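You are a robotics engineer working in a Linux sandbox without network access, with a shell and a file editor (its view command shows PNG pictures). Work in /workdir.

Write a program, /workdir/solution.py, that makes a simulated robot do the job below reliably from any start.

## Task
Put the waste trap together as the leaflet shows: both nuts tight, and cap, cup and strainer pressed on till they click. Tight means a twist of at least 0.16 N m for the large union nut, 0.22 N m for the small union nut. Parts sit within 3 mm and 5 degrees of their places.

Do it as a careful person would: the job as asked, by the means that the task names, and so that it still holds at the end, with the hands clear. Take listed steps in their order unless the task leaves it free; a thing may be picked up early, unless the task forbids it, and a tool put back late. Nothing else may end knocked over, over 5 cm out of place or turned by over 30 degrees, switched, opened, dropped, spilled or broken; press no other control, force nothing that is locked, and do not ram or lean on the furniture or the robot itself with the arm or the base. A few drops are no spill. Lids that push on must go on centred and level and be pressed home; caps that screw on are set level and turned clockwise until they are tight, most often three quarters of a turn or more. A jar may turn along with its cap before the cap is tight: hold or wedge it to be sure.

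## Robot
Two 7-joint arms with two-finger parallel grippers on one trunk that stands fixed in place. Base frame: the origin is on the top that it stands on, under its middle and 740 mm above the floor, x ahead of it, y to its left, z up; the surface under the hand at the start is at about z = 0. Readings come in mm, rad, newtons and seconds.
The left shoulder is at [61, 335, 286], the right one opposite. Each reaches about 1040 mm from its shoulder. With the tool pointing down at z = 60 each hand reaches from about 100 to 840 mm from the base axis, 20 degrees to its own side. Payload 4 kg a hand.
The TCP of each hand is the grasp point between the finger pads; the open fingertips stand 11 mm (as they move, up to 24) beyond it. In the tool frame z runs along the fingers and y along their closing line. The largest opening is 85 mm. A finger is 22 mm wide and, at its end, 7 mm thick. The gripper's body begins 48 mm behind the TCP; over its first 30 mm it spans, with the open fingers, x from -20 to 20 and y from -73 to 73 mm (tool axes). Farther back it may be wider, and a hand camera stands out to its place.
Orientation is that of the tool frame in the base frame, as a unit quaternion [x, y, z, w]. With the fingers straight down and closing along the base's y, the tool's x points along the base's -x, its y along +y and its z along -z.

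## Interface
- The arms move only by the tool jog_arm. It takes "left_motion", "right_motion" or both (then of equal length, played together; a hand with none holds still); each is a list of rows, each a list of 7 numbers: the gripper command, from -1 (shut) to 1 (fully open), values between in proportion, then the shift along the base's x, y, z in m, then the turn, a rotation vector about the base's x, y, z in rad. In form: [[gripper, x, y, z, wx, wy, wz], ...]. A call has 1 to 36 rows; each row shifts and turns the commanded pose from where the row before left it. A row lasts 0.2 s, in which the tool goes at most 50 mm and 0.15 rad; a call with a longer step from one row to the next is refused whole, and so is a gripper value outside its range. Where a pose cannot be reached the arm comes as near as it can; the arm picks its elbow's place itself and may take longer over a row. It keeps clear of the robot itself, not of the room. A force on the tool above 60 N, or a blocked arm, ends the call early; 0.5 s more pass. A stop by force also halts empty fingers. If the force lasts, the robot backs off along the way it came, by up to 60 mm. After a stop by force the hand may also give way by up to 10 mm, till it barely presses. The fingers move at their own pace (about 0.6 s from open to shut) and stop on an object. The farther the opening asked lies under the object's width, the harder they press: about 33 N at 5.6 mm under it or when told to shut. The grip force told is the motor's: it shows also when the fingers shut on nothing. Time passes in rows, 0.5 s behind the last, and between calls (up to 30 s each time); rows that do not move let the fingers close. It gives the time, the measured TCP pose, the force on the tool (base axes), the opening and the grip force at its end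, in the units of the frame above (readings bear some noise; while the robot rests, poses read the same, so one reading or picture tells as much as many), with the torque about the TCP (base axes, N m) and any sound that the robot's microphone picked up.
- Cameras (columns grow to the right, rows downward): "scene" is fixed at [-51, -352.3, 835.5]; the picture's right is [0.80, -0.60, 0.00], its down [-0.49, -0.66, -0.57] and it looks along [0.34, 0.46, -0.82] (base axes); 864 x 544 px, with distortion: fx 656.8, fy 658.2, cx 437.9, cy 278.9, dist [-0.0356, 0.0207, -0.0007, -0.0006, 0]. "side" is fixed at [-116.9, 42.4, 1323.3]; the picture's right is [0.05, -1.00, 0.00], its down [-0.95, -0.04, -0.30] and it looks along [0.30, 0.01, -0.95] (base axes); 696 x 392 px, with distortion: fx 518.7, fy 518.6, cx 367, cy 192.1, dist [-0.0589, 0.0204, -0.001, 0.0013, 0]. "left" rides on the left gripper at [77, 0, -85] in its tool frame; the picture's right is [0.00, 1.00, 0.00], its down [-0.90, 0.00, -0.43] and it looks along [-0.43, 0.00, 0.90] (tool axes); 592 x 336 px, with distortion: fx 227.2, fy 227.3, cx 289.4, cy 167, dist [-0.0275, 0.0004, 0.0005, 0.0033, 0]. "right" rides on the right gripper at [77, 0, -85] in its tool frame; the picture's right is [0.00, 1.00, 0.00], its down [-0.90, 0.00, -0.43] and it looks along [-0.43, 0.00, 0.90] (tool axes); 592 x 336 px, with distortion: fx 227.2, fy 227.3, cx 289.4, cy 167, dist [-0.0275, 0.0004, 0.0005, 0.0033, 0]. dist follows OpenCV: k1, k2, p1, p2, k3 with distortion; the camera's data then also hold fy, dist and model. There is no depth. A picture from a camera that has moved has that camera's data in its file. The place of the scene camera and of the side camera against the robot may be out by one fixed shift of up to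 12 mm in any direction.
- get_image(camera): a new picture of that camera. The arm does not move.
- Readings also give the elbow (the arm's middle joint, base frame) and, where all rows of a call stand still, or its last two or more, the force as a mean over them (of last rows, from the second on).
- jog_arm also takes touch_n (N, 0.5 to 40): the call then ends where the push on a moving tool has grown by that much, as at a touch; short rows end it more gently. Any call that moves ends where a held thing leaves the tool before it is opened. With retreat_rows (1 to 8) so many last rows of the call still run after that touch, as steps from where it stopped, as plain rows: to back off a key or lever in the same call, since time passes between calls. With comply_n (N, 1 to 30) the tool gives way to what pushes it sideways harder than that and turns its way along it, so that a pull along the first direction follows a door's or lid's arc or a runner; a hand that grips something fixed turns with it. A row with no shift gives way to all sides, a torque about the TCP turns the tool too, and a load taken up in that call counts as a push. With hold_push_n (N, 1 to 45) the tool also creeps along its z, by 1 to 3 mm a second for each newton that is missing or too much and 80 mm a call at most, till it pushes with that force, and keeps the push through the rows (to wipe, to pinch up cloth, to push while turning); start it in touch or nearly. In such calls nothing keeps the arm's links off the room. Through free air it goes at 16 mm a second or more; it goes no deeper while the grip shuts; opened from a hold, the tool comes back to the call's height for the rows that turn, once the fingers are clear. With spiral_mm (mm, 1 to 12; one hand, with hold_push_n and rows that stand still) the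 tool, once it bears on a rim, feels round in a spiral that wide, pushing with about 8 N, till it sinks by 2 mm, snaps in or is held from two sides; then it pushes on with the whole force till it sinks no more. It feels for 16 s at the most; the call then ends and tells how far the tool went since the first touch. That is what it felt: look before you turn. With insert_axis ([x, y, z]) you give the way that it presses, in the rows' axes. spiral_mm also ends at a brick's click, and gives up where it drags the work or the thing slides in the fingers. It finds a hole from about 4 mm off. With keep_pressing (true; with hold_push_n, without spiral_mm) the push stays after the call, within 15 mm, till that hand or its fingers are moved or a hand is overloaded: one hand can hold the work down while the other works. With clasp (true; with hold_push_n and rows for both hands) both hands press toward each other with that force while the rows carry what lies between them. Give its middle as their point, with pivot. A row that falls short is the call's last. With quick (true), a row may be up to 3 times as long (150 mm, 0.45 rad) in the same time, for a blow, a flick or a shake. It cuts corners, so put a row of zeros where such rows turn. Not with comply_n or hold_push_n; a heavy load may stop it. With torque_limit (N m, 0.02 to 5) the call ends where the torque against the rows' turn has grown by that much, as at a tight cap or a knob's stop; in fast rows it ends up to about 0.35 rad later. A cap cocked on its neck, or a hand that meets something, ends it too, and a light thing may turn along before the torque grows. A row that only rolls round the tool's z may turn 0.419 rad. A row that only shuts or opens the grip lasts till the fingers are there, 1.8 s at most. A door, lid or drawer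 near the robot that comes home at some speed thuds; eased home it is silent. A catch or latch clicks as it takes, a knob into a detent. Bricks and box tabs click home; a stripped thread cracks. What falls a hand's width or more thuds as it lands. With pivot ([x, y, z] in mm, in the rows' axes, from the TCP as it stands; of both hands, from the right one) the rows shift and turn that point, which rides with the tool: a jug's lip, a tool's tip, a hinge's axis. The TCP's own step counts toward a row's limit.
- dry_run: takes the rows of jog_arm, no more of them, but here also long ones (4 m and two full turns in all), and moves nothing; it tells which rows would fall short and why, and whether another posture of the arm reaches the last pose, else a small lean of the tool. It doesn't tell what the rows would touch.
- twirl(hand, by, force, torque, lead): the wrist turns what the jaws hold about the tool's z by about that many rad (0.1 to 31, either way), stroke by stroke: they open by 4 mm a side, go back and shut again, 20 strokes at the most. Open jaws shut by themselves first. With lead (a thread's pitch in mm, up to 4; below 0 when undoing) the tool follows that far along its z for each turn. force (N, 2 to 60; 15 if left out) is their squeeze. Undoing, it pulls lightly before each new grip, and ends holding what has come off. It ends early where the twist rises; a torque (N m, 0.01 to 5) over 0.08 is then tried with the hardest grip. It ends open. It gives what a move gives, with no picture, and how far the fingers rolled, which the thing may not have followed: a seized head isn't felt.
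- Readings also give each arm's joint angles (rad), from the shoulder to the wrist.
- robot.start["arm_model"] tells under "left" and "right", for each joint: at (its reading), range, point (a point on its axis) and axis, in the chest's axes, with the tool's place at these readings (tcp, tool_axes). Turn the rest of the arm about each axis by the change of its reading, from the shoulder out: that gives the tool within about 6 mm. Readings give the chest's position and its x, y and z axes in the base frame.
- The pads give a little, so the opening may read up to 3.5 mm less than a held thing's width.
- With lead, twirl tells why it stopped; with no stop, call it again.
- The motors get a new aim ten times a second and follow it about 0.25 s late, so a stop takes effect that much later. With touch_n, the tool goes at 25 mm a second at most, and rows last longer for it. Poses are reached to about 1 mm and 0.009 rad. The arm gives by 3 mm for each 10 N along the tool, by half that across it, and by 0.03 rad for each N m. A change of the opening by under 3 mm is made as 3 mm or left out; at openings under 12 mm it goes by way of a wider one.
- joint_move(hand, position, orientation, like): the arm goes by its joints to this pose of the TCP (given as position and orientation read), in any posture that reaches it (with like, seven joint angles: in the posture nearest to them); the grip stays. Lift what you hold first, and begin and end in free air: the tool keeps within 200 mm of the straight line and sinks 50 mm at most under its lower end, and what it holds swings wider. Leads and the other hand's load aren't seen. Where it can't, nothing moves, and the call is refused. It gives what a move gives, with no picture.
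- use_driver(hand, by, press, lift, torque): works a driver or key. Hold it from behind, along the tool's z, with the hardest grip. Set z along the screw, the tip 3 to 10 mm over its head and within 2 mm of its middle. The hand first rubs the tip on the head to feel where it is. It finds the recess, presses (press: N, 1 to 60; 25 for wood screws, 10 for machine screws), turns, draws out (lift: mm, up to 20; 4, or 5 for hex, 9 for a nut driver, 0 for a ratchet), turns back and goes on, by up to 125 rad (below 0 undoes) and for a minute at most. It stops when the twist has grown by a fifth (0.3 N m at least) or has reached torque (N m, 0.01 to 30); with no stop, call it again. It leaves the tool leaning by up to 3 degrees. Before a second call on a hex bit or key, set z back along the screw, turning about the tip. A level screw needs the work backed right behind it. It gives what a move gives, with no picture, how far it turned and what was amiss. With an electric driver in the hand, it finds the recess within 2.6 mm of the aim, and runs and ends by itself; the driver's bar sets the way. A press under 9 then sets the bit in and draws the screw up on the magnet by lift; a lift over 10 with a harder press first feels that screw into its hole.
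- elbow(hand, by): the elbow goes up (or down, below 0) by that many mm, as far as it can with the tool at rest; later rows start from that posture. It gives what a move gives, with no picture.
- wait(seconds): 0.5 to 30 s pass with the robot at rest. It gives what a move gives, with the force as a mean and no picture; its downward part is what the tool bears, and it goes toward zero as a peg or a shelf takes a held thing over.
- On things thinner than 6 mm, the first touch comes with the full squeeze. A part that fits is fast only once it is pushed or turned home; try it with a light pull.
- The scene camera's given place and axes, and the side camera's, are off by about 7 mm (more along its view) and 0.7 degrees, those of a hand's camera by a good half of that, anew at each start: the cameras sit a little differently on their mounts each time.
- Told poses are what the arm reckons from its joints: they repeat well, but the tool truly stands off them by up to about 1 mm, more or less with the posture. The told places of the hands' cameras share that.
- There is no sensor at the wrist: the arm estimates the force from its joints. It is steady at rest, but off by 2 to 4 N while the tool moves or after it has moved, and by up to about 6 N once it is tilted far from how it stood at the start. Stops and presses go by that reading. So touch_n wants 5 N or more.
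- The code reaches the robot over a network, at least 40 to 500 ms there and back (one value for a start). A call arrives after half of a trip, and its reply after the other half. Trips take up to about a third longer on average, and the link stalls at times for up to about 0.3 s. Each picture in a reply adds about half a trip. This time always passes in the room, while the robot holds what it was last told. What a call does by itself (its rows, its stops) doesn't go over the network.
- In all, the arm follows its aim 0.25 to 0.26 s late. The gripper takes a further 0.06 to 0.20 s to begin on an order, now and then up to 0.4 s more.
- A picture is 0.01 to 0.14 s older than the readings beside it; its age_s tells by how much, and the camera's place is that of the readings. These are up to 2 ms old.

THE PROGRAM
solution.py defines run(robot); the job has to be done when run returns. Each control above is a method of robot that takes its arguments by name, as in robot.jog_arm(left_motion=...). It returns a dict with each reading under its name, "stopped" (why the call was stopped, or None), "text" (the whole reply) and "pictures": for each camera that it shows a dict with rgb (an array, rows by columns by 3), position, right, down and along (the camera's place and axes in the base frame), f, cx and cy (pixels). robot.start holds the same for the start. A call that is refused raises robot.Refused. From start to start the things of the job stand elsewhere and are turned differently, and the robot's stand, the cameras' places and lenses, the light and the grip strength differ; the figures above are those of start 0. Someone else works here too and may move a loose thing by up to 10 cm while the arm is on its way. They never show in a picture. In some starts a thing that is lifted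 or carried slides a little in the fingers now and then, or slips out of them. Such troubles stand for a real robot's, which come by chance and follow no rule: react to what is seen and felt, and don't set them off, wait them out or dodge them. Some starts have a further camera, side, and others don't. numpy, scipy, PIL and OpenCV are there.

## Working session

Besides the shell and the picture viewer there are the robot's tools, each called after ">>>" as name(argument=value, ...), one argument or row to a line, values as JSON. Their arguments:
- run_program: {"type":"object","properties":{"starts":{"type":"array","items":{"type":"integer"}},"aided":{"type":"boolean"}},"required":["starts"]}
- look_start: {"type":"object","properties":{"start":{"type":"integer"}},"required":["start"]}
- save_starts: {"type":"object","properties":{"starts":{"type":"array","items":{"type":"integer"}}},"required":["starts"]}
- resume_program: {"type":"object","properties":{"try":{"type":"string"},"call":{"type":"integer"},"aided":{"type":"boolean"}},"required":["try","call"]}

Start 0 reads:
time_s: 0.0
left_position: [446.8, 109.3, 323.6]
left_orientation: [-0.001, 1.0, 0.0, 0.0]
left_ft_force: [0.0, 0.0, 0.0]
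left_moment: [0.0, 0.0, 0.0]
left_opening: 85.0
left_gripper_force: 0.0
left_joint angles: [0.232, 0.36, -0.419, 1.396, 0.145, 1.415, 2.492]
left_elbow: [203.1, 302.0, 680.9]
right_position: [422.1, -183.3, 378.4]
right_orientation: [0.0, 1.0, 0.0, 0.0]
right_ft_force: [0.0, 0.0, 0.0]
right_moment: [0.0, 0.0, 0.0]
right_opening: 85.0
right_gripper_force: 0.1
right_joint angles: [-0.307, 0.3, -0.955, 1.403, 0.243, 1.56, 2.513]
right_elbow: [172.1, -374.0, 688.9]
chest position: [-0.1, -0.0, 286.0]
chest axes: [[1.0, 0.0004, 0.0], [-0.0004, 1.0, 0.0], [0.0, 0.0, 1.0]]
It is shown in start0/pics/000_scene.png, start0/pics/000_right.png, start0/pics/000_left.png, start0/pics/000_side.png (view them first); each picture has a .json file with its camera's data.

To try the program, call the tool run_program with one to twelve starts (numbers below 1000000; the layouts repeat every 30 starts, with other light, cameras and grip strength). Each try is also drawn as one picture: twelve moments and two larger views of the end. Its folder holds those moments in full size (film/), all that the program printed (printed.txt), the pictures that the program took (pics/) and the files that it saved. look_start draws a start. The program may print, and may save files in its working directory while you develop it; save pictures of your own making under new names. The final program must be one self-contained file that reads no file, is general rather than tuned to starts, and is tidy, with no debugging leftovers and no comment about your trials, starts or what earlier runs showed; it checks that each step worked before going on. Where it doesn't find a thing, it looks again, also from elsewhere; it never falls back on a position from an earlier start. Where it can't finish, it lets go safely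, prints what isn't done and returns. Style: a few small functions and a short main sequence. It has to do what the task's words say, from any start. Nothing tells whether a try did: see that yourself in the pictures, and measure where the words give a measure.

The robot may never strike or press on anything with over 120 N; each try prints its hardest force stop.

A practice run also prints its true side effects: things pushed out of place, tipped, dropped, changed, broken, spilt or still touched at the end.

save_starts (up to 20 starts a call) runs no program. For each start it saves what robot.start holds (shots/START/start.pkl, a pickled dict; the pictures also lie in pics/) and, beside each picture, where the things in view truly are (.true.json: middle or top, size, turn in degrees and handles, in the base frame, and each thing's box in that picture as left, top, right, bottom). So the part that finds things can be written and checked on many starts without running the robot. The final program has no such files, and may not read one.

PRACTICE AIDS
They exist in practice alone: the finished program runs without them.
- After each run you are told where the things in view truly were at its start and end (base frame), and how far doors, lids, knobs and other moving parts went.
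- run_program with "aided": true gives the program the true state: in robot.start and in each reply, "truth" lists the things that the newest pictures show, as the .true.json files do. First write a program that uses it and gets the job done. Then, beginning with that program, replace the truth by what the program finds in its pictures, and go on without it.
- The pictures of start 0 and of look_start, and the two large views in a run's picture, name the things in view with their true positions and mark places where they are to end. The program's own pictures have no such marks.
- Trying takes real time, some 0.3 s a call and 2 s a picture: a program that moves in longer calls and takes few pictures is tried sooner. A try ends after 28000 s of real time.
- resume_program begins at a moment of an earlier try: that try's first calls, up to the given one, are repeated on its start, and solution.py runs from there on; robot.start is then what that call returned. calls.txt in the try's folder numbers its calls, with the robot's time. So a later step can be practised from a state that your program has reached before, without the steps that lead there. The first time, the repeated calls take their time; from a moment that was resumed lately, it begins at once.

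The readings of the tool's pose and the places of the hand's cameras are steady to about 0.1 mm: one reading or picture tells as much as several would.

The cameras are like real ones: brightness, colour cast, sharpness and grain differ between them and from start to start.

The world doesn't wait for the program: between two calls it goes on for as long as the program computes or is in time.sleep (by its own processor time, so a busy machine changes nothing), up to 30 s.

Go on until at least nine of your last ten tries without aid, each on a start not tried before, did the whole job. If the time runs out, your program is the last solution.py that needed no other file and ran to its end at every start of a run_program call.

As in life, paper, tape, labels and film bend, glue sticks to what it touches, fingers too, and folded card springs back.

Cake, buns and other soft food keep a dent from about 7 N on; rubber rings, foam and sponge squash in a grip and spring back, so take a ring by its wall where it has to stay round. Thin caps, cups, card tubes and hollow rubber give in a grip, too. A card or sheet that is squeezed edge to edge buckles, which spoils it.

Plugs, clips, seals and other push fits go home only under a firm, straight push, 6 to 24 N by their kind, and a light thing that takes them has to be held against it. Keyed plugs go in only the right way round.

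```bash
cd /workdir; ls -laR . | head -50; cat start0/pics/*.json; nproc; free -g; python3 -c "import cv2, scipy, numpy; print(cv2.__version__, scipy.__version__, numpy.__version__)"
```

```text
.:
total 16
drwxr-xr-x  4 agent agent 4096 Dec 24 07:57 .
drwxr-xr-x 22 root  root  4096 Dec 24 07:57 ..
drwxr-xr-x  2 agent agent 4096 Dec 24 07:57 pics
drwxr-xr-x  3 agent agent 4096 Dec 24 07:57 start0

./pics:
total 8
drwxr-xr-x 2 agent agent 4096 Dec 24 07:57 .
drwxr-xr-x 4 agent agent 4096 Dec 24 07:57 ..

./start0:
total 12
drwxr-xr-x 3 agent agent 4096 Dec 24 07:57 .
drwxr-xr-x 4 agent agent 4096 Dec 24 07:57 ..
drwxr-xr-x 2 agent agent 4096 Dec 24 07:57 pics

./start0/pics:
total 1652
drwxr-xr-x 2 agent agent   4096 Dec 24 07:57 .
drwxr-xr-x 3 agent agent   4096 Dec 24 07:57 ..
-rw-r--r-- 1 agent agent    271 Jan  1  1970 000_left.json
-rw-r--r-- 1 agent agent 260633 Jan  1  1970 000_left.png
-rw-r--r-- 1 agent agent    270 Jan  1  1970 000_right.json
-rw-r--r-- 1 agent agent 308311 Jan  1  1970 000_right.png
-rw-r--r-- 1 agent agent    276 Jan  1  1970 000_scene.json
-rw-r--r-- 1 agent agent 686532 Jan  1  1970 000_scene.png
-rw-r--r-- 1 agent agent    271 Jan  1  1970 000_side.json
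-rw-r--r-- 1 agent agent 402197 Jan  1  1970 000_side.png
{"position": [370.5, 107.9, 407.8], "right": [-0.0014, 1.0, -0.0002], "down": [0.9031, 0.0014, 0.4292], "along": [0.4292, 0.0004, -0.9031], "f": 227.2, "cx": 289.4, "cy": 167.0, "fy": 227.3, "dist": [-0.0275, 0.0004, 0.0005, 0.0033, 0], "model": "radial", "age_s": 0.033}{"position": [345.3, -183.8, 464.3], "right": [-0.0014, 1.0, 0.0004], "down": [0.9035, 0.0011, 0.4286], "along": [0.4286, 0.001, -0.9035], "f": 227.2, "cx": 289.4, "cy": 167.0, "fy": 227.3, "dist": [-0.0275, 0.0004, 0.0005, 0.0033, 0], "model": "radial", "age_s": 0.024}{"position": [-51.0, -352.3, 835.5], "right": [0.7999, -0.6001, 0.0], "down": [-0.4934, -0.6577, -0.5691], "along": [0.3415, 0.4553, -0.8222], "f": 656.8, "cx": 437.9, "cy": 278.9, "fy": 658.2, "dist": [-0.0356, 0.0207, -0.0007, -0.0006, 0], "model": "radial", "age_s": 0.094}{"position": [-116.9, 42.4, 1323.3], "right": [0.0455, -0.999, 0.0], "down": [-0.953, -0.0434, -0.2998], "along": [0.2995, 0.0136, -0.954], "f": 518.7, "cx": 367.0, "cy": 192.1, "fy": 518.6, "dist": [-0.0589, 0.0204, -0.001, 0.0013, 0], "model": "radial", "age_s": 0.111}2
               total        used        free      shared  buff/cache   available
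Mem:               3           0           3           0           0           3
Swap:              0           0           0
4.12.0 1.16.1 2.3.5
```

View /workdir/start0/pics/000_scene.png

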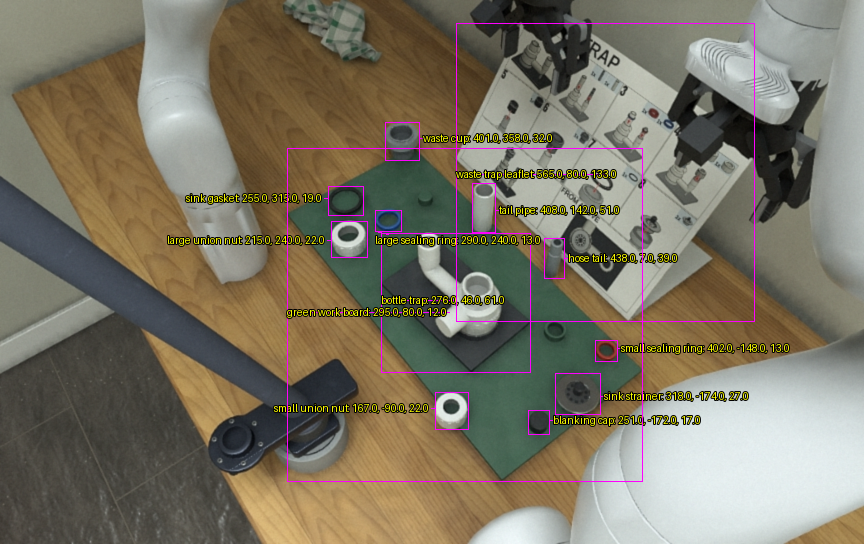

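View /workdir/start0/pics/000_right.png

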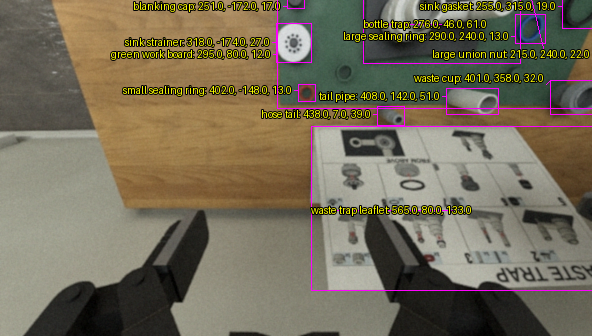

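View /workdir/start0/pics/000_left.png

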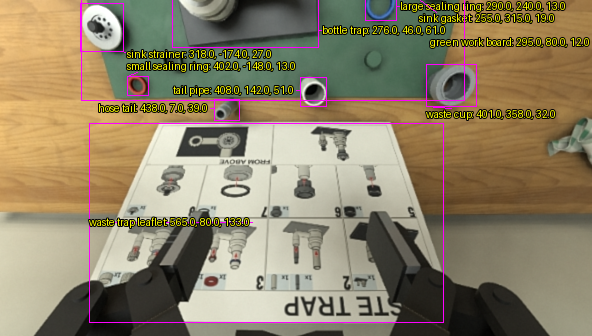

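View /workdir/start0/pics/000_side.png

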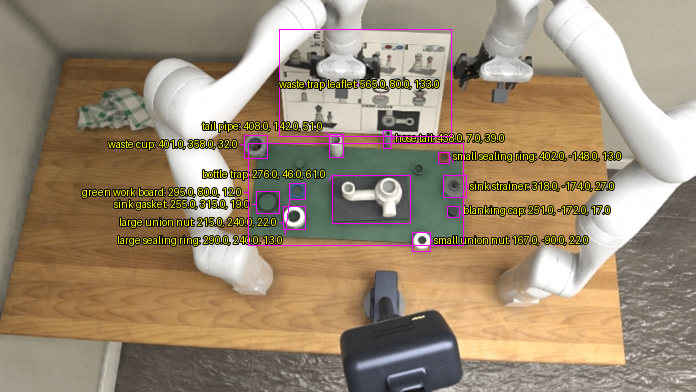

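>>> save_starts(
  starts=[0,1,2,3,4,5,6,7,8,9,10,11,12,13,14,15,16,17,18,19],
)

```text
shots/0: start.pkl, pics/000_scene.true.json, pics/000_right.true.json, pics/000_left.true.json, pics/000_side.true.json
shots/1: start.pkl, pics/000_scene.true.json, pics/000_right.true.json, pics/000_left.true.json, pics/000_side.true.json
shots/2: start.pkl, pics/000_scene.true.json, pics/000_right.true.json, pics/000_left.true.json, pics/000_side.true.json
shots/3: start.pkl, pics/000_scene.true.json, pics/000_right.true.json, pics/000_left.true.json, pics/000_side.true.json
shots/4: start.pkl, pics/000_scene.true.json, pics/000_right.true.json, pics/000_left.true.json, pics/000_side.true.json
shots/5: start.pkl, pics/000_scene.true.json, pics/000_right.true.json, pics/000_left.true.json, pics/000_side.true.json
shots/6: start.pkl, pics/000_scene.true.json, pics/000_right.true.json, pics/000_left.true.json, pics/000_side.true.json
shots/7: start.pkl, pics/000_scene.true.json, pics/000_right.true.json, pics/000_left.true.json, pics/000_side.true.json
shots/8: start.pkl, pics/000_scene.true.json, pics/000_right.true.json, pics/000_left.true.json, pics/000_side.true.json
shots/9: start.pkl, pics/000_scene.true.json, pics/000_right.true.json, pics/000_left.true.json, pics/000_side.true.json
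shots/10: start.pkl, pics/000_scene.true.json, pics/000_right.true.json, pics/000_left.true.json, pics/000_side.true.json
shots/11: start.pkl, pics/000_scene.true.json, pics/000_right.true.json, pics/000_left.true.json, pics/000_side.true.json
shots/12: start.pkl, pics/000_scene.true.json, pics/000_right.true.json, pics/000_left.true.json, pics/000_side.true.json
shots/13: start.pkl, pics/000_scene.true.json, pics/000_right.true.json, pics/000_left.true.json, pics/000_side.true.json
shots/14: start.pkl, pics/000_scene.true.json, pics/000_right.true.json, pics/000_left.true.json, pics/000_side.true.json
shots/15: start.pkl, pics/000_scene.true.json, pics/000_right.true.json, pics/000_left.true.json, pics/000_side.true.json
shots/16: start.pkl, pics/000_scene.true.json, pics/000_right.true.json, pics/000_left.true.json, pics/000_side.true.json
shots/17: start.pkl, pics/000_scene.true.json, pics/000_right.true.json, pics/000_left.true.json, pics/000_side.true.json
shots/18: start.pkl, pics/000_scene.true.json, pics/000_right.true.json, pics/000_left.true.json, pics/000_side.true.json
shots/19: start.pkl, pics/000_scene.true.json, pics/000_right.true.json, pics/000_left.true.json, pics/000_side.true.json
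```

>>> save_starts(
  starts=[20,21,22,23,24,25,26,27,28,29],
)

```text
shots/20: start.pkl, pics/000_scene.true.json, pics/000_right.true.json, pics/000_left.true.json, pics/000_side.true.json
shots/21: start.pkl, pics/000_scene.true.json, pics/000_right.true.json, pics/000_left.true.json, pics/000_side.true.json
shots/22: start.pkl, pics/000_scene.true.json, pics/000_right.true.json, pics/000_left.true.json, pics/000_side.true.json
shots/23: start.pkl, pics/000_scene.true.json, pics/000_right.true.json, pics/000_left.true.json, pics/000_side.true.json
shots/24: start.pkl, pics/000_scene.true.json, pics/000_right.true.json, pics/000_left.true.json, pics/000_side.true.json
shots/25: start.pkl, pics/000_scene.true.json, pics/000_right.true.json, pics/000_left.true.json, pics/000_side.true.json
shots/26: start.pkl, pics/000_scene.true.json, pics/000_right.true.json, pics/000_left.true.json, pics/000_side.true.json
shots/27: start.pkl, pics/000_scene.true.json, pics/000_right.true.json, pics/000_left.true.json, pics/000_side.true.json
shots/28: start.pkl, pics/000_scene.true.json, pics/000_right.true.json, pics/000_left.true.json, pics/000_side.true.json
shots/29: start.pkl, pics/000_scene.true.json, pics/000_right.true.json, pics/000_left.true.json, pics/000_side.true.json
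```

```bash
cd /workdir; ls shots/0 shots/0/pics; cat shots/0/pics/000_scene.true.json; python3 -c "
import pickle
d=pickle.load(open('shots/0/start.pkl','rb'))
for k,v in d.items():
    if k=='pictures':
        for c,p in v.items(): print(c,{a:(b.shape if a=='rgb' else b) for a,b in p.items()})
    else: print(k,v)
"
```

```text
shots/0:
pics
start.pkl

shots/0/pics:
000_left.json
000_left.png
000_left.true.json
000_right.json
000_right.png
000_right.true.json
000_scene.json
000_scene.png
000_scene.true.json
000_side.json
000_side.png
000_side.true.json
{"time_s": 0.0, "things": [{"name": "bottle trap", "centre": [276.0, 46.0, 61.0], "size": [200.0, 122.0, 105.0], "yaw": 95.0, "tilt": 0, "foot_top_z": [8.0, 113.0], "box": [381, 233, 530, 372]}, {"name": "tail pipe", "centre": [408.0, 142.0, 51.0], "size": [32.0, 32.0, 85.0], "yaw": 115.0, "tilt": 0, "foot_top_z": [8.0, 93.0], "box": [472, 183, 495, 232]}, {"name": "hose tail", "centre": [438.0, 7.0, 39.0], "size": [21.0, 21.0, 78.0], "yaw": -130.0, "tilt": 0, "foot_top_z": [0.0, 78.0], "box": [544, 238, 564, 278]}, {"name": "large sealing ring", "centre": [290.0, 240.0, 13.0], "size": [41.0, 41.0, 9.0], "yaw": -90.0, "tilt": 0, "foot_top_z": [8.0, 17.0], "box": [375, 210, 401, 231]}, {"name": "small sealing ring", "centre": [402.0, -148.0, 13.0], "size": [30.0, 30.0, 9.0], "yaw": -175.0, "tilt": 0, "foot_top_z": [8.0, 17.0], "box": [595, 340, 617, 361]}, {"name": "sink gasket", "centre": [255.0, 315.0, 19.0], "size": [58.0, 58.0, 5.0], "yaw": -90.0, "tilt": 0, "foot_top_z": [16.0, 21.0], "box": [328, 186, 363, 215]}, {"name": "large union nut", "centre": [215.0, 240.0, 22.0], "size": [53.0, 53.0, 27.0], "yaw": -90.0, "tilt": 0, "foot_top_z": [8.0, 35.0], "box": [331, 221, 367, 257]}, {"name": "small union nut", "centre":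 [167.0, -90.0, 22.0], "size": [42.0, 42.0, 27.0], "yaw": -18.0, "tilt": 0, "foot_top_z": [8.0, 35.0], "box": [435, 392, 468, 429]}, {"name": "blanking cap", "centre": [251.0, -172.0, 17.0], "size": [26.0, 26.0, 18.0], "yaw": 20.0, "tilt": 0, "foot_top_z": [8.0, 26.0], "box": [528, 410, 549, 434]}, {"name": "waste cup", "centre": [401.0, 358.0, 32.0], "size": [58.0, 58.0, 48.0], "yaw": 136.0, "tilt": 0, "foot_top_z": [8.0, 56.0], "box": [385, 122, 419, 160]}, {"name": "sink strainer", "centre": [318.0, -174.0, 27.0], "size": [60.0, 60.0, 38.0], "yaw": -174.0, "tilt": 0, "foot_top_z": [8.0, 46.0], "box": [555, 373, 600, 414]}, {"name": "waste trap leaflet", "centre": [565.0, 80.0, 133.0], "size": [420.0, 193.0, 265.0], "yaw": -90.0, "tilt": 0, "foot_top_z": [0.0, 265.0], "box": [456, 23, 754, 321]}, {"name": "green work board", "centre": [295.0, 80.0, 12.0], "size": [560.0, 260.0, 24.0], "yaw": -90.0, "tilt": 0, "foot_top_z": [0.0, 24.0], "box": [287, 148, 642, 481]}]}stopped None
text time_s: 0.0
left_position: [446.8, 109.3, 323.6]
left_orientation: [-0.001, 1.0, 0.0, 0.0]
left_ft_force: [0.0, 0.0, 0.0]
left_moment: [0.0, 0.0, 0.0]
left_opening: 85.0
left_gripper_force: 0.0
left_joint angles: [0.232, 0.36, -0.419, 1.396, 0.145, 1.415, 2.492]
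left_elbow: [203.1, 302.0, 680.9]
right_position: [422.1, -183.3, 378.4]
right_orientation: [0.0, 1.0, 0.0, 0.0]
right_ft_force: [0.0, 0.0, 0.0]
right_moment: [0.0, 0.0, 0.0]
right_opening: 85.0
right_gripper_force: 0.1
right_joint angles: [-0.307, 0.3, -0.955, 1.403, 0.243, 1.56, 2.513]
right_elbow: [172.1, -374.0, 688.9]
chest position: [-0.1, -0.0, 286.0]
chest axes: [[1.0, 0.0004, 0.0], [-0.0004, 1.0, 0.0], [0.0, 0.0, 1.0]]
time_s 0.0
left_position [446.8, 109.3, 323.6]
left_orientation [-0.001, 1.0, 0.0, 0.0]
left_ft_force [0.0, 0.0, 0.0]
left_moment [0.0, 0.0, 0.0]
left_opening 85.0
left_gripper_force 0.0
left_joint angles [0.232, 0.36, -0.419, 1.396, 0.145, 1.415, 2.492]
left_elbow [203.1, 302.0, 680.9]
right_position [422.1, -183.3, 378.4]
right_orientation [0.0, 1.0, 0.0, 0.0]
right_ft_force [0.0, 0.0, 0.0]
right_moment [0.0, 0.0, 0.0]
right_opening 85.0
right_gripper_force 0.1
right_joint angles [-0.307, 0.3, -0.955, 1.403, 0.243, 1.56, 2.513]
right_elbow [172.1, -374.0, 688.9]
chest position [-0.1, -0.0, 286.0]
chest axes [[1.0, 0.0004, 0.0], [-0.0004, 1.0, 0.0], [0.0, 0.0, 1.0]]
scene {'position': array([ -51. , -352.3,  835.5]), 'right': array([ 0.7999, -0.6001,  0.    ]), 'down': array([-0.4934, -0.6577, -0.5691]), 'along': array([ 0.3415,  0.4553, -0.8222]), 'f': 656.8, 'cx': 437.9, 'cy': 278.9, 'fy': 658.2, 'dist': array([-0.0356,  0.0207, -0.0007, -0.0006,  0.    ]), 'model': 'radial', 'age_s': 0.094, 'rgb': (544, 864, 3)}
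right {'position': array([ 345.3, -183.8,  464.3]), 'right': array([-1.4e-03,  1.0e+00,  4.0e-04]), 'down': array([0.9035, 0.0011, 0.4286]), 'along': array([ 0.4286,  0.001 , -0.9035]), 'f': 227.2, 'cx': 289.4, 'cy': 167.0, 'fy': 227.3, 'dist': array([-0.0275,  0.0004,  0.0005,  0.0033,  0.    ]), 'model': 'radial', 'age_s': 0.024, 'rgb': (336, 592, 3)}
left {'position': array([370.5, 107.9, 407.8]), 'right': array([-1.4e-03,  1.0e+00, -2.0e-04]), 'down': array([0.9031, 0.0014, 0.4292]), 'along': array([ 4.292e-01,  4.000e-04, -9.031e-01]), 'f': 227.2, 'cx': 289.4, 'cy': 167.0, 'fy': 227.3, 'dist': array([-0.0275,  0.0004,  0.0005,  0.0033,  0.    ]), 'model': 'radial', 'age_s': 0.033, 'rgb': (336, 592, 3)}
side {'position': array([-116.9,   42.4, 1323.3]), 'right': array([ 0.0455, -0.999 ,  0.    ]), 'down': array([-0.953 , -0.0434, -0.2998]), 'along': array([ 0.2995,  0.0136, -0.954 ]), 'f': 518.7, 'cx': 367.0, 'cy': 192.1, 'fy': 518.6, 'dist': array([-0.0589,  0.0204, -0.001 ,  0.0013,  0.    ]), 'model': 'radial', 'age_s': 0.111, 'rgb': (392, 696, 3)}
arm_model {'left': {'at': [0.23195, 0.35971, -0.41836, 1.39609, 0.14556, 1.41581, 2.49198], 'range': [[-3.05433, 3.05433], [-2.19911, 2.19911], [-3.05433, 3.05433], [0.03491, 2.53073], [-3.05433, 3.05433], [-2.04204, 2.04204], [-3.05433, 3.05433]], 'point': [[60.0, 330.0, -128.3], [61.2, 335.2, 0.0], [134.8, 324.4, 196.9], [203.1, 302.3, 394.8], [363.5, 172.7, 363.6], [446.8, 109.3, 347.2], [446.8, 109.2, 179.8]], 'axis': [[0.0, 0.0, -1.0], [0.2299, 0.9732, 0.0], [0.3426, -0.0809, 0.936], [0.5802, 0.8018, -0.143], [0.7872, -0.5971, -0.1541], [0.6044, 0.7967, 0.0003], [0.0003, 0.0001, -1.0]], 'slides': [False, False, False, False, False, False, False], 'tcp': [446.8, 109.2, 37.7], 'tool_axes': [[-1.0, -0.0007, -0.0003],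 [-0.0007, 1.0, 0.0001], [0.0003, 0.0001, -1.0]]}, 'right': {'at': [-0.30648, 0.30037, -0.95435, 1.40359, 0.24295, 1.5612, 2.51345], 'range': [[-3.05433, 3.05433], [-2.19911, 2.19911], [-3.05433, 3.05433], [0.03491, 2.53073], [-3.05433, 3.05433], [-2.04204, 2.04204], [-3.05433, 3.05433]], 'point': [[60.0, -330.0, -128.3], [58.4, -335.1, 0.0], [115.8, -360.0, 201.0], [171.5, -373.7, 403.5], [336.5, -246.2, 403.0], [422.0, -183.8, 402.0], [421.9, -183.5, 234.6]], 'axis': [[0.0, 0.0, 1.0], [0.3016, 0.9534, 0.0], [-0.2821, 0.0892, -0.9552], [-0.5687, 0.7863, 0.2414], [-0.8088, -0.588, 0.0096], [-0.588, 0.8089, 0.0008], [0.0005, -0.0007, 1.0]], 'slides': [False, False, False, False, False, False, False], 'tcp': [421.8, -183.4, 92.5], 'tool_axes': [[-1.0, -0.0005, 0.0005], [-0.0005, 1.0, 0.0007], [-0.0005, 0.0007, -1.0]]}}
```

```bash
cd /workdir; python3 -c "
import json,pickle
import numpy as np
names=None
for s in range(30):
    t=json.load(open(f'shots/{s}/pics/000_scene.true.json'))['things']
    d=pickle.load(open(f'shots/{s}/start.pkl','rb'))
    print(s, d['left_position'],d['right_position'],d['left_orientation'], d['chest position'], list(d['pictures']), np.round(d['pictures']['scene']['position']))
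    for x in t: print('    ',x['name'],x['centre'],x['size'],x['yaw'],x['tilt'],x['foot_top_z'])
" | head -150
```

```text
0 [446.8, 109.3, 323.6] [422.1, -183.3, 378.4] [-0.001, 1.0, 0.0, 0.0] [-0.1, -0.0, 286.0] ['scene', 'right', 'left', 'side'] [ -51. -352.  836.]
     bottle trap [276.0, 46.0, 61.0] [200.0, 122.0, 105.0] 95.0 0 [8.0, 113.0]
     tail pipe [408.0, 142.0, 51.0] [32.0, 32.0, 85.0] 115.0 0 [8.0, 93.0]
     hose tail [438.0, 7.0, 39.0] [21.0, 21.0, 78.0] -130.0 0 [0.0, 78.0]
     large sealing ring [290.0, 240.0, 13.0] [41.0, 41.0, 9.0] -90.0 0 [8.0, 17.0]
     small sealing ring [402.0, -148.0, 13.0] [30.0, 30.0, 9.0] -175.0 0 [8.0, 17.0]
     sink gasket [255.0, 315.0, 19.0] [58.0, 58.0, 5.0] -90.0 0 [16.0, 21.0]
     large union nut [215.0, 240.0, 22.0] [53.0, 53.0, 27.0] -90.0 0 [8.0, 35.0]
     small union nut [167.0, -90.0, 22.0] [42.0, 42.0, 27.0] -18.0 0 [8.0, 35.0]
     blanking cap [251.0, -172.0, 17.0] [26.0, 26.0, 18.0] 20.0 0 [8.0, 26.0]
     waste cup [401.0, 358.0, 32.0] [58.0, 58.0, 48.0] 136.0 0 [8.0, 56.0]
     sink strainer [318.0, -174.0, 27.0] [60.0, 60.0, 38.0] -174.0 0 [8.0, 46.0]
     waste trap leaflet [565.0, 80.0, 133.0] [420.0, 193.0, 265.0] -90.0 0 [0.0, 265.0]
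     green work board [295.0, 80.0, 12.0] [560.0, 260.0, 24.0] -90.0 0 [0.0, 24.0]
1 [538.5, 73.2, 337.5] [444.7, -311.9, 293.0] [0.0, 1.0, 0.0, 0.0] [-0.0, -0.1, 285.8] ['scene', 'right', 'left', 'side'] [  85. -468.  844.]
     bottle trap [257.0, 34.0, 61.0] [200.0, 122.0, 105.0] -84.0 0 [8.0, 113.0]
     tail pipe [398.0, 129.0, 51.0] [32.0, 32.0, 85.0] 76.0 0 [8.0, 93.0]
     hose tail [428.0, -139.0, 47.0] [21.0, 21.0, 78.0] -144.0 0 [8.0, 86.0]
     large sealing ring [313.0, 218.0, 13.0] [41.0, 41.0, 9.0] -87.0 0 [8.0, 17.0]
     small sealing ring [295.0, -229.0, 10.0] [30.0, 30.0, 9.0] 3.0 26 [0.0, 21.0]
     sink gasket [275.0, 291.0, 19.0] [58.0, 58.0, 5.0] -87.0 0 [16.0, 21.0]
     large union nut [238.0, 215.0, 22.0] [53.0, 53.0, 27.0] -87.0 0 [8.0, 35.0]
     small union nut [210.0, -152.0, 22.0] [42.0, 42.0, 27.0] 69.0 0 [8.0, 35.0]
     blanking cap [331.0, -118.0, 17.0] [26.0, 26.0, 18.0] 62.0 0 [8.0, 26.0]
     waste cup [361.0, 328.0, 32.0] [58.0, 58.0, 48.0] 105.0 0 [8.0, 56.0]
     sink strainer [472.0, -221.0, 23.0] [60.0, 60.0, 38.0] 0.0 15 [-6.0, 52.0]
     waste trap leaflet [615.0, 30.0, 133.0] [420.0, 193.0, 265.0] -90.0 0 [0.0, 265.0]
     green work board [326.0, 59.0, 12.0] [560.0, 260.0, 24.0] -87.0 0 [0.0, 24.0]
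2 [439.1, 135.6, 316.9] [365.8, -278.2, 373.4] [-0.001, 1.0, -0.001, 0.001] [-0.1, 0.0, 286.0] ['scene', 'right', 'left', 'side'] [612. 681. 598.]
     bottle trap [330.0, 60.0, 61.0] [200.0, 122.0, 105.0] -15.0 0 [8.0, 113.0]
     tail pipe [461.0, 204.0, 51.0] [32.0, 32.0, 85.0] -104.0 0 [8.0, 93.0]
     hose tail [490.0, 142.0, 39.0] [21.0, 21.0, 78.0] 10.0 0 [0.0, 78.0]
     large sealing ring [478.0, 291.0, 12.0] [41.0, 41.0, 9.0] 132.0 23 [-4.0, 27.0]
     small sealing ring [242.0, -151.0, 13.0] [30.0, 30.0, 9.0] 129.0 0 [8.0, 17.0]
     sink gasket [305.0, 265.0, 19.0] [58.0, 58.0, 5.0] -90.0 0 [16.0, 21.0]
     large union nut [353.0, -123.0, 22.0] [53.0, 53.0, 27.0] -7.0 0 [8.0, 35.0]
     small union nut [240.0, -85.0, 22.0] [42.0, 42.0, 27.0] -168.0 0 [8.0, 35.0]
     blanking cap [333.0, -197.0, 17.0] [26.0, 26.0, 18.0] -136.0 0 [8.0, 26.0]
     waste cup [405.0, 265.0, 32.0] [58.0, 58.0, 48.0] -90.0 0 [8.0, 56.0]
     sink strainer [473.0, -242.0, 25.0] [60.0, 60.0, 38.0] -47.0 24 [-7.0, 56.0]
     waste trap leaflet [615.0, 30.0, 133.0] [420.0, 193.0, 265.0] -90.0 0 [0.0, 265.0]
     green work board [345.0, 30.0, 12.0] [560.0, 260.0, 24.0] -90.0 0 [0.0, 24.0]
3 [361.7, 105.8, 365.7] [401.3, -225.0, 375.8] [0.001, 1.0, 0.001, 0.001] [0.0, 0.1, 285.8] ['scene', 'right', 'left', 'side'] [ -78. -445.  786.]
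     bottle trap [224.0, 108.0, 59.0] [200.0, 122.0, 105.0] -176.0 1 [4.0, 114.0]
     tail pipe [399.0, 145.0, 51.0] [32.0, 32.0, 85.0] -123.0 0 [8.0, 93.0]
     hose tail [463.0, -56.0, 34.0] [21.0, 21.0, 78.0] -178.0 46 [-1.0, 69.0]
     large sealing ring [251.0, -75.0, 13.0] [41.0, 41.0, 9.0] -38.0 0 [8.0, 17.0]
     small sealing ring [350.0, -141.0, 13.0] [30.0, 30.0, 9.0] -33.0 0 [8.0, 17.0]
     sink gasket [255.0, 315.0, 19.0] [58.0, 58.0, 5.0] -90.0 0 [16.0, 21.0]
     large union nut [215.0, 240.0, 22.0] [53.0, 53.0, 27.0] -90.0 0 [8.0, 35.0]
     small union nut [159.0, -120.0, 20.0] [42.0, 42.0, 27.0] 106.0 21 [-2.0, 42.0]
     blanking cap [236.0, -136.0, 17.0] [26.0, 26.0, 18.0] -124.0 0 [8.0, 26.0]
     waste cup [404.0, 320.0, 32.0] [58.0, 58.0, 48.0] -113.0 0 [8.0, 56.0]
     sink strainer [393.0, -219.0, 19.0] [60.0, 60.0, 38.0] 95.0 0 [0.0, 38.0]
     waste trap leaflet [565.0, 5.0, 133.0] [420.0, 193.0, 265.0] -90.0 0 [0.0, 265.0]
     green work board [295.0, 80.0, 12.0] [560.0, 260.0, 24.0] -90.0 0 [0.0, 24.0]
4 [459.9, -8.8, 371.7] [414.2, -427.9, 292.8] [0.001, 1.0, -0.002, -0.001] [-0.1, -0.3, 285.9] ['scene', 'right', 'left', 'side'] [ 279. -814.  636.]
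     bottle trap [223.0, -69.0, 61.0] [200.0, 122.0, 105.0] -69.0 0 [8.0, 113.0]
     tail pipe [363.0, 16.0, 51.0] [32.0, 32.0, 85.0] 147.0 0 [8.0, 93.0]
     hose tail [422.0, -11.0, 47.0] [21.0, 21.0, 78.0] 108.0 0 [8.0, 86.0]
     large sealing ring [304.0, 93.0, 13.0] [41.0, 41.0, 9.0] -153.0 0 [8.0, 17.0]
     small sealing ring [337.0, -338.0, 13.0] [30.0, 30.0, 9.0] -18.0 0 [8.0, 17.0]
     sink gasket [255.0, 165.0, 19.0] [58.0, 58.0, 5.0] -90.0 0 [16.0, 21.0]
     large union nut [156.0, 124.0, 20.0] [53.0, 53.0, 27.0] 116.0 14 [-2.0, 41.0]
     small union nut [185.0, -227.0, 22.0] [42.0, 42.0, 27.0] 28.0 0 [8.0, 35.0]
     blanking cap [273.0, -294.0, 17.0] [26.0, 26.0, 18.0] 158.0 0 [8.0, 26.0]
     waste cup [389.0, 185.0, 32.0] [58.0, 58.0, 48.0] -52.0 0 [8.0, 56.0]
     sink strainer [405.0, -328.0, 27.0] [60.0, 60.0, 38.0] -167.0 0 [8.0, 46.0]
     waste trap leaflet [561.0, -58.0, 133.0] [420.0, 193.0, 265.0] -90.0 0 [0.0, 265.0]
     green work board [295.0, -70.0, 12.0] [560.0, 260.0, 24.0] -90.0 0 [0.0, 24.0]
5 [409.5, 209.2, 361.3] [360.7, -107.9, 351.7] [0.0, 1.0, 0.0, 0.0] [0.1, -0.2, 285.8] ['scene', 'right', 'left', 'side'] [ 387. -599.  670.]
     bottle trap [258.0, 74.0, 61.0] [200.0, 122.0, 105.0] -76.0 0 [8.0, 113.0]
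     tail pipe [399.0, -54.0, 51.0] [32.0, 32.0, 85.0] -113.0 0 [8.0, 93.0]
     hose tail [372.0, 154.0, 47.0] [21.0, 21.0, 78.0] 143.0 0 [8.0, 86.0]
     large sealing ring [434.0, 302.0, 10.0] [41.0, 41.0, 9.0] -85.0 17 [-1.0, 21.0]
     small sealing ring [284.0, -112.0, 13.0] [30.0, 30.0, 9.0] 2.0 0 [8.0, 17.0]
     sink gasket [255.0, 315.0, 19.0] [58.0, 58.0, 5.0] -90.0 0 [16.0, 21.0]
     large union nut [242.0, 237.0, 22.0] [53.0, 53.0, 27.0] 171.0 0 [8.0, 35.0]
     small union nut [226.0, -127.0, 22.0] [42.0, 42.0, 27.0] -21.0 0 [8.0, 35.0]
     blanking cap [234.0, -216.0, 9.0] [26.0, 26.0, 18.0] 1.0 0 [0.0, 18.0]
     waste cup [361.0, 327.0, 32.0] [58.0, 58.0, 48.0] -104.0 0 [8.0, 56.0]
     sink strainer [362.0, -215.0, 23.0] [60.0, 60.0, 38.0] 25.0 16 [-6.0, 53.0]
     waste trap leaflet [565.0, 80.0, 133.0] [420.0, 193.0, 265.0] -90.0 0 [0.0, 265.0]
     green work board [295.0, 80.0, 12.0] [560.0, 260.0, 24.0] -90.0 0 [0.0, 24.0]
6 [474.5, 264.9, 359.7] [436.1, -146.4, 347.2] [-0.001, 1.0, 0.001, 0.001] [0.1, 0.0, 285.7] ['scene', 'right', 'left', 'side'] [ -10. -340.  839.]
     bottle trap [364.0, 100.0, 61.0] [200.0, 122.0, 105.0] -178.0 0 [8.0, 113.0]
     tail pipe [412.0, 210.0, 51.0] [32.0, 32.0, 85.0] -89.0 0 [8.0, 93.0]
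     hose tail [459.0, 10.0, 47.0] [21.0, 21.0, 78.0] -42.0 0 [8.0, 86.0]
     large sealing ring [370.0, -55.0, 13.0] [41.0, 41.0, 9.0] 29.0 0 [8.0, 17.0]
     small sealing ring [266.0, -68.0, 13.0] [30.0, 30.0, 9.0] 65.0 0 [8.0, 17.0]
     sink gasket [301.0, 283.0, 19.0] [58.0, 58.0, 5.0] -89.0 0 [16.0, 21.0]
     large union nut [262.0, 207.0, 22.0] [53.0, 53.0, 27.0] -89.0 0 [8.0, 35.0]
     small union nut [207.0, -158.0, 19.0] [42.0, 42.0, 27.0] 101.0 16 [-1.0, 39.0]
     blanking cap [314.0, -13.0, 17.0] [26.0, 26.0, 18.0] -93.0 0 [8.0, 26.0]
     waste cup [429.0, 303.0, 32.0] [58.0, 58.0, 48.0] -69.0 0 [8.0, 56.0]
     sink strainer [400.0, -195.0, 27.0] [60.0, 60.0, 38.0] 170.0 0 [8.0, 46.0]
     waste trap leaflet [616.0, 31.0, 133.0] [420.0, 193.0, 265.0] -89.0 0 [0.0, 265.0]
     green work board [345.0, 49.0, 12.0] [560.0, 260.0, 24.0] -89.0 0 [0.0, 24.0]
7 [407.9, 212.1, 279.6] [419.0, -189.6, 355.3] [-0.001, 1.0, 0.001, -0.001] [-0.0, -0.1, 285.7] ['scene', 'right', 'left', 'side'] [ 403. -621.  723.]
     bottle trap [346.0, 30.0, 61.0] [200.0, 122.0, 105.0] -90.0 0 [8.0, 113.0]
     tail pipe [448.0, -30.0, 51.0] [32.0, 32.0, 85.0] 28.0 0 [8.0, 93.0]
     hose tail [465.0, 60.0, 47.0] [21.0, 21.0, 78.0] 79.0 0 [8.0, 86.0]
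     large sealing ring [483.0, 317.0, 9.0] [41.0, 41.0, 9.0] -97.0 13 [-2.0, 20.0]
     small sealing ring [375.0, -124.0, 13.0] [30.0, 30.0, 9.0] -18.0 0 [8.0, 17.0]
     sink gasket [305.0, 265.0, 19.0] [58.0, 58.0, 5.0] -90.0 0 [16.0, 21.0]
     large union nut [211.0, 206.0, 21.0] [53.0, 53.0, 27.0] -143.0 18 [-3.0, 45.0]
     small union nut [483.0, -219.0, 20.0] [42.0, 42.0, 27.0] 120.0 20 [-3.0, 42.0]
     blanking cap [207.0, -100.0, 14.0] [26.0, 26.0, 18.0] 137.0 28 [-3.0, 31.0]
     waste cup [382.0, 294.0, 32.0] [58.0, 58.0, 48.0] -15.0 0 [8.0, 56.0]
     sink strainer [286.0, -168.0, 27.0] [60.0, 60.0, 38.0] -96.0 0 [8.0, 46.0]
     green work board [345.0, 30.0, 12.0] [560.0, 260.0, 24.0] -90.0 0 [0.0, 24.0]
     waste trap leaflet [617.0, 30.0, 133.0] [420.0, 193.0, 265.0] -90.0 0 [0.0, 265.0]
8 [429.8, 164.8, 362.6] [423.4, -179.0, 343.0] [0.0, 1.0, -0.001, 0.0] [0.1, -0.1, 285.7] ['scene', 'right', 'left', 'side'] [-250. -400.  686.]
     bottle trap [300.0, 75.0, 61.0] [200.0, 122.0, 105.0] 173.0 0 [8.0, 113.0]
     tail pipe [466.0, 250.0, 51.0] [32.0, 32.0, 85.0] 131.0 0 [8.0, 93.0]
     hose tail [454.0, -22.0, 47.0] [21.0, 21.0, 78.0] 45.0 0 [8.0, 86.0]
     large sealing ring [373.0, 243.0, 13.0] [41.0, 41.0, 9.0] -89.0 0 [8.0, 17.0]
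     small sealing ring [339.0, -52.0, 13.0] [30.0, 30.0, 9.0] -146.0 0 [8.0, 17.0]
     sink gasket [303.0, 321.0, 19.0] [58.0, 58.0, 5.0] -89.0 0 [16.0, 21.0]
     large union nut [265.0, 245.0, 22.0] [53.0, 53.0, 27.0] -89.0 0 [8.0, 35.0]
     small union nut [367.0, -114.0, 22.0] [42.0, 42.0, 27.0] 102.0 0 [8.0, 35.0]
     blanking cap [240.0, -128.0, 17.0] [26.0, 26.0, 18.0] 37.0 0 [8.0, 26.0]
     waste cup [394.0, 410.0, 26.0] [58.0, 58.0, 48.0] -57.0 73 [-14.0, 65.0]
     sink strainer [412.0, -202.0, 24.0] [60.0, 60.0, 38.0] 57.0 21 [-8.0, 56.0]
     waste trap leaflet [611.0, 60.0, 133.0] [420.0, 193.0, 265.0] -89.0 0 [0.0, 265.0]
     green work board [349.0, 87.0, 12.0] [560.0, 260.0, 24.0] -89.0 0 [0.0, 24.0]
9 [426.4, 172.0, 349.5] [446.9, -105.8, 323.8] [0.0, 1.0, 0.0, 0.0] [-0.0, -0.1, 285.7] ['scene', 'right', 'left', 'side'] [272. 660. 791.]
     bottle trap [271.0, 101.0, 61.0] [200.0, 122.0, 105.0] 2.0 0 [8.0, 113.0]
     tail pipe [424.0, 251.0, 51.0] [32.0, 32.0, 85.0] 20.0 0 [8.0, 93.0]
     hose tail [419.0, 112.0, 47.0] [21.0, 21.0, 78.0] -177.0 0 [8.0, 86.0]
     large sealing ring [294.0, 216.0, 13.0] [41.0, 41.0, 9.0] 164.0 0 [8.0, 17.0]
     small sealing ring [265.0, -46.0, 13.0] [30.0, 30.0, 9.0] -84.0 0 [8.0, 17.0]
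     sink gasket [255.0, 315.0, 19.0] [58.0, 58.0, 5.0] -90.0 0 [16.0, 21.0]
     large union nut [180.0, 276.0, 22.0] [53.0, 53.0, 27.0] -90.0 0 [8.0, 35.0]
     small union nut [324.0, -68.0, 22.0] [42.0, 42.0, 27.0] -83.0 0 [8.0, 35.0]
     blanking cap [365.0, -165.0, 17.0] [26.0, 26.0, 18.0] 13.0 0 [8.0, 26.0]
     waste cup [365.0, 392.0, 26.0] [58.0, 58.0, 48.0] -178.0 72 [-18.0, 70.0]
     sink strainer [295.0, -219.0, 23.0] [60.0, 60.0, 38.0] -81.0 14 [-4.0, 50.0]
     waste trap leaflet [565.0, 80.0, 133.0] [420.0, 193.0, 265.0] -90.0 0 [0.0, 265.0]
     green work board [295.0, 80.0, 12.0] [560.0, 260.0, 24.0] -90.0 0 [0.0, 24.0]
10 [541.2, 52.2, 282.1] [384.3, -253.1, 361.9] [0.0, 1.0, -0.001, 0.0] [0.0, -0.2, 285.7] ['scene', 'right', 'left', 'side'] [459. 658. 697.]
     bottle trap [331.0, -13.0, 61.0] [200.0, 122.0, 105.0] -12.0 0 [8.0, 113.0]
     tail pipe [513.0, 6.0, 42.0] [32.0, 32.0, 85.0] -108.0 40 [-4.0, 88.0]
     hose tail [466.0, -164.0, 47.0] [21.0, 21.0, 78.0] -145.0 0 [8.0, 86.0]
     large sealing ring [263.0, 125.0, 13.0] [41.0, 41.0, 9.0] -168.0 0 [8.0, 17.0]
     small sealing ring [221.0, -142.0, 13.0] [30.0, 30.0, 9.0] 147.0 0 [8.0, 17.0]
     sink gasket [305.0, 265.0, 19.0] [58.0, 58.0, 5.0] -90.0 0 [16.0, 21.0]
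     large union nut [342.0, 157.0, 22.0] [53.0, 53.0, 27.0] 106.0 0 [8.0, 35.0]
     small union nut [332.0, -263.0, 18.0] [42.0, 42.0, 27.0] -173.0 15 [-1.0, 38.0]
     blanking cap [325.0, -183.0, 17.0] [26.0, 26.0, 18.0] -99.0 0 [8.0, 26.0]Traceback (most recent call last):
  File "<string>", line 9, in <module>
    for x in t: print('    ',x['name'],x['centre'],x['size'],x['yaw'],x['tilt'],x['foot_top_z'])
                ~~~~~^^^^^^^^^^^^^^^^^^^^^^^^^^^^^^^^^^^^^^^^^^^^^^^^^^^^^^^^^^^^^^^^^^^^^^^^^^^
BrokenPipeError: [Errno 32] Broken pipe
```

```bash
cd /workdir; mkdir -p v; python3 -c "
import cv2,numpy as np
for k in range(3):
    ims=[cv2.imread(f'shots/{s}/pics/000_scene.png') for s in range(k*10,k*10+9)]
    ims=[cv2.resize(i,(648,408),interpolation=cv2.INTER_AREA) for i in ims]
    cv2.imwrite(f'v/scene{k}.png',np.vstack([np.hstack(ims[r*3:r*3+3]) for r in range(3)]))
"
```

```text
(no output)
```

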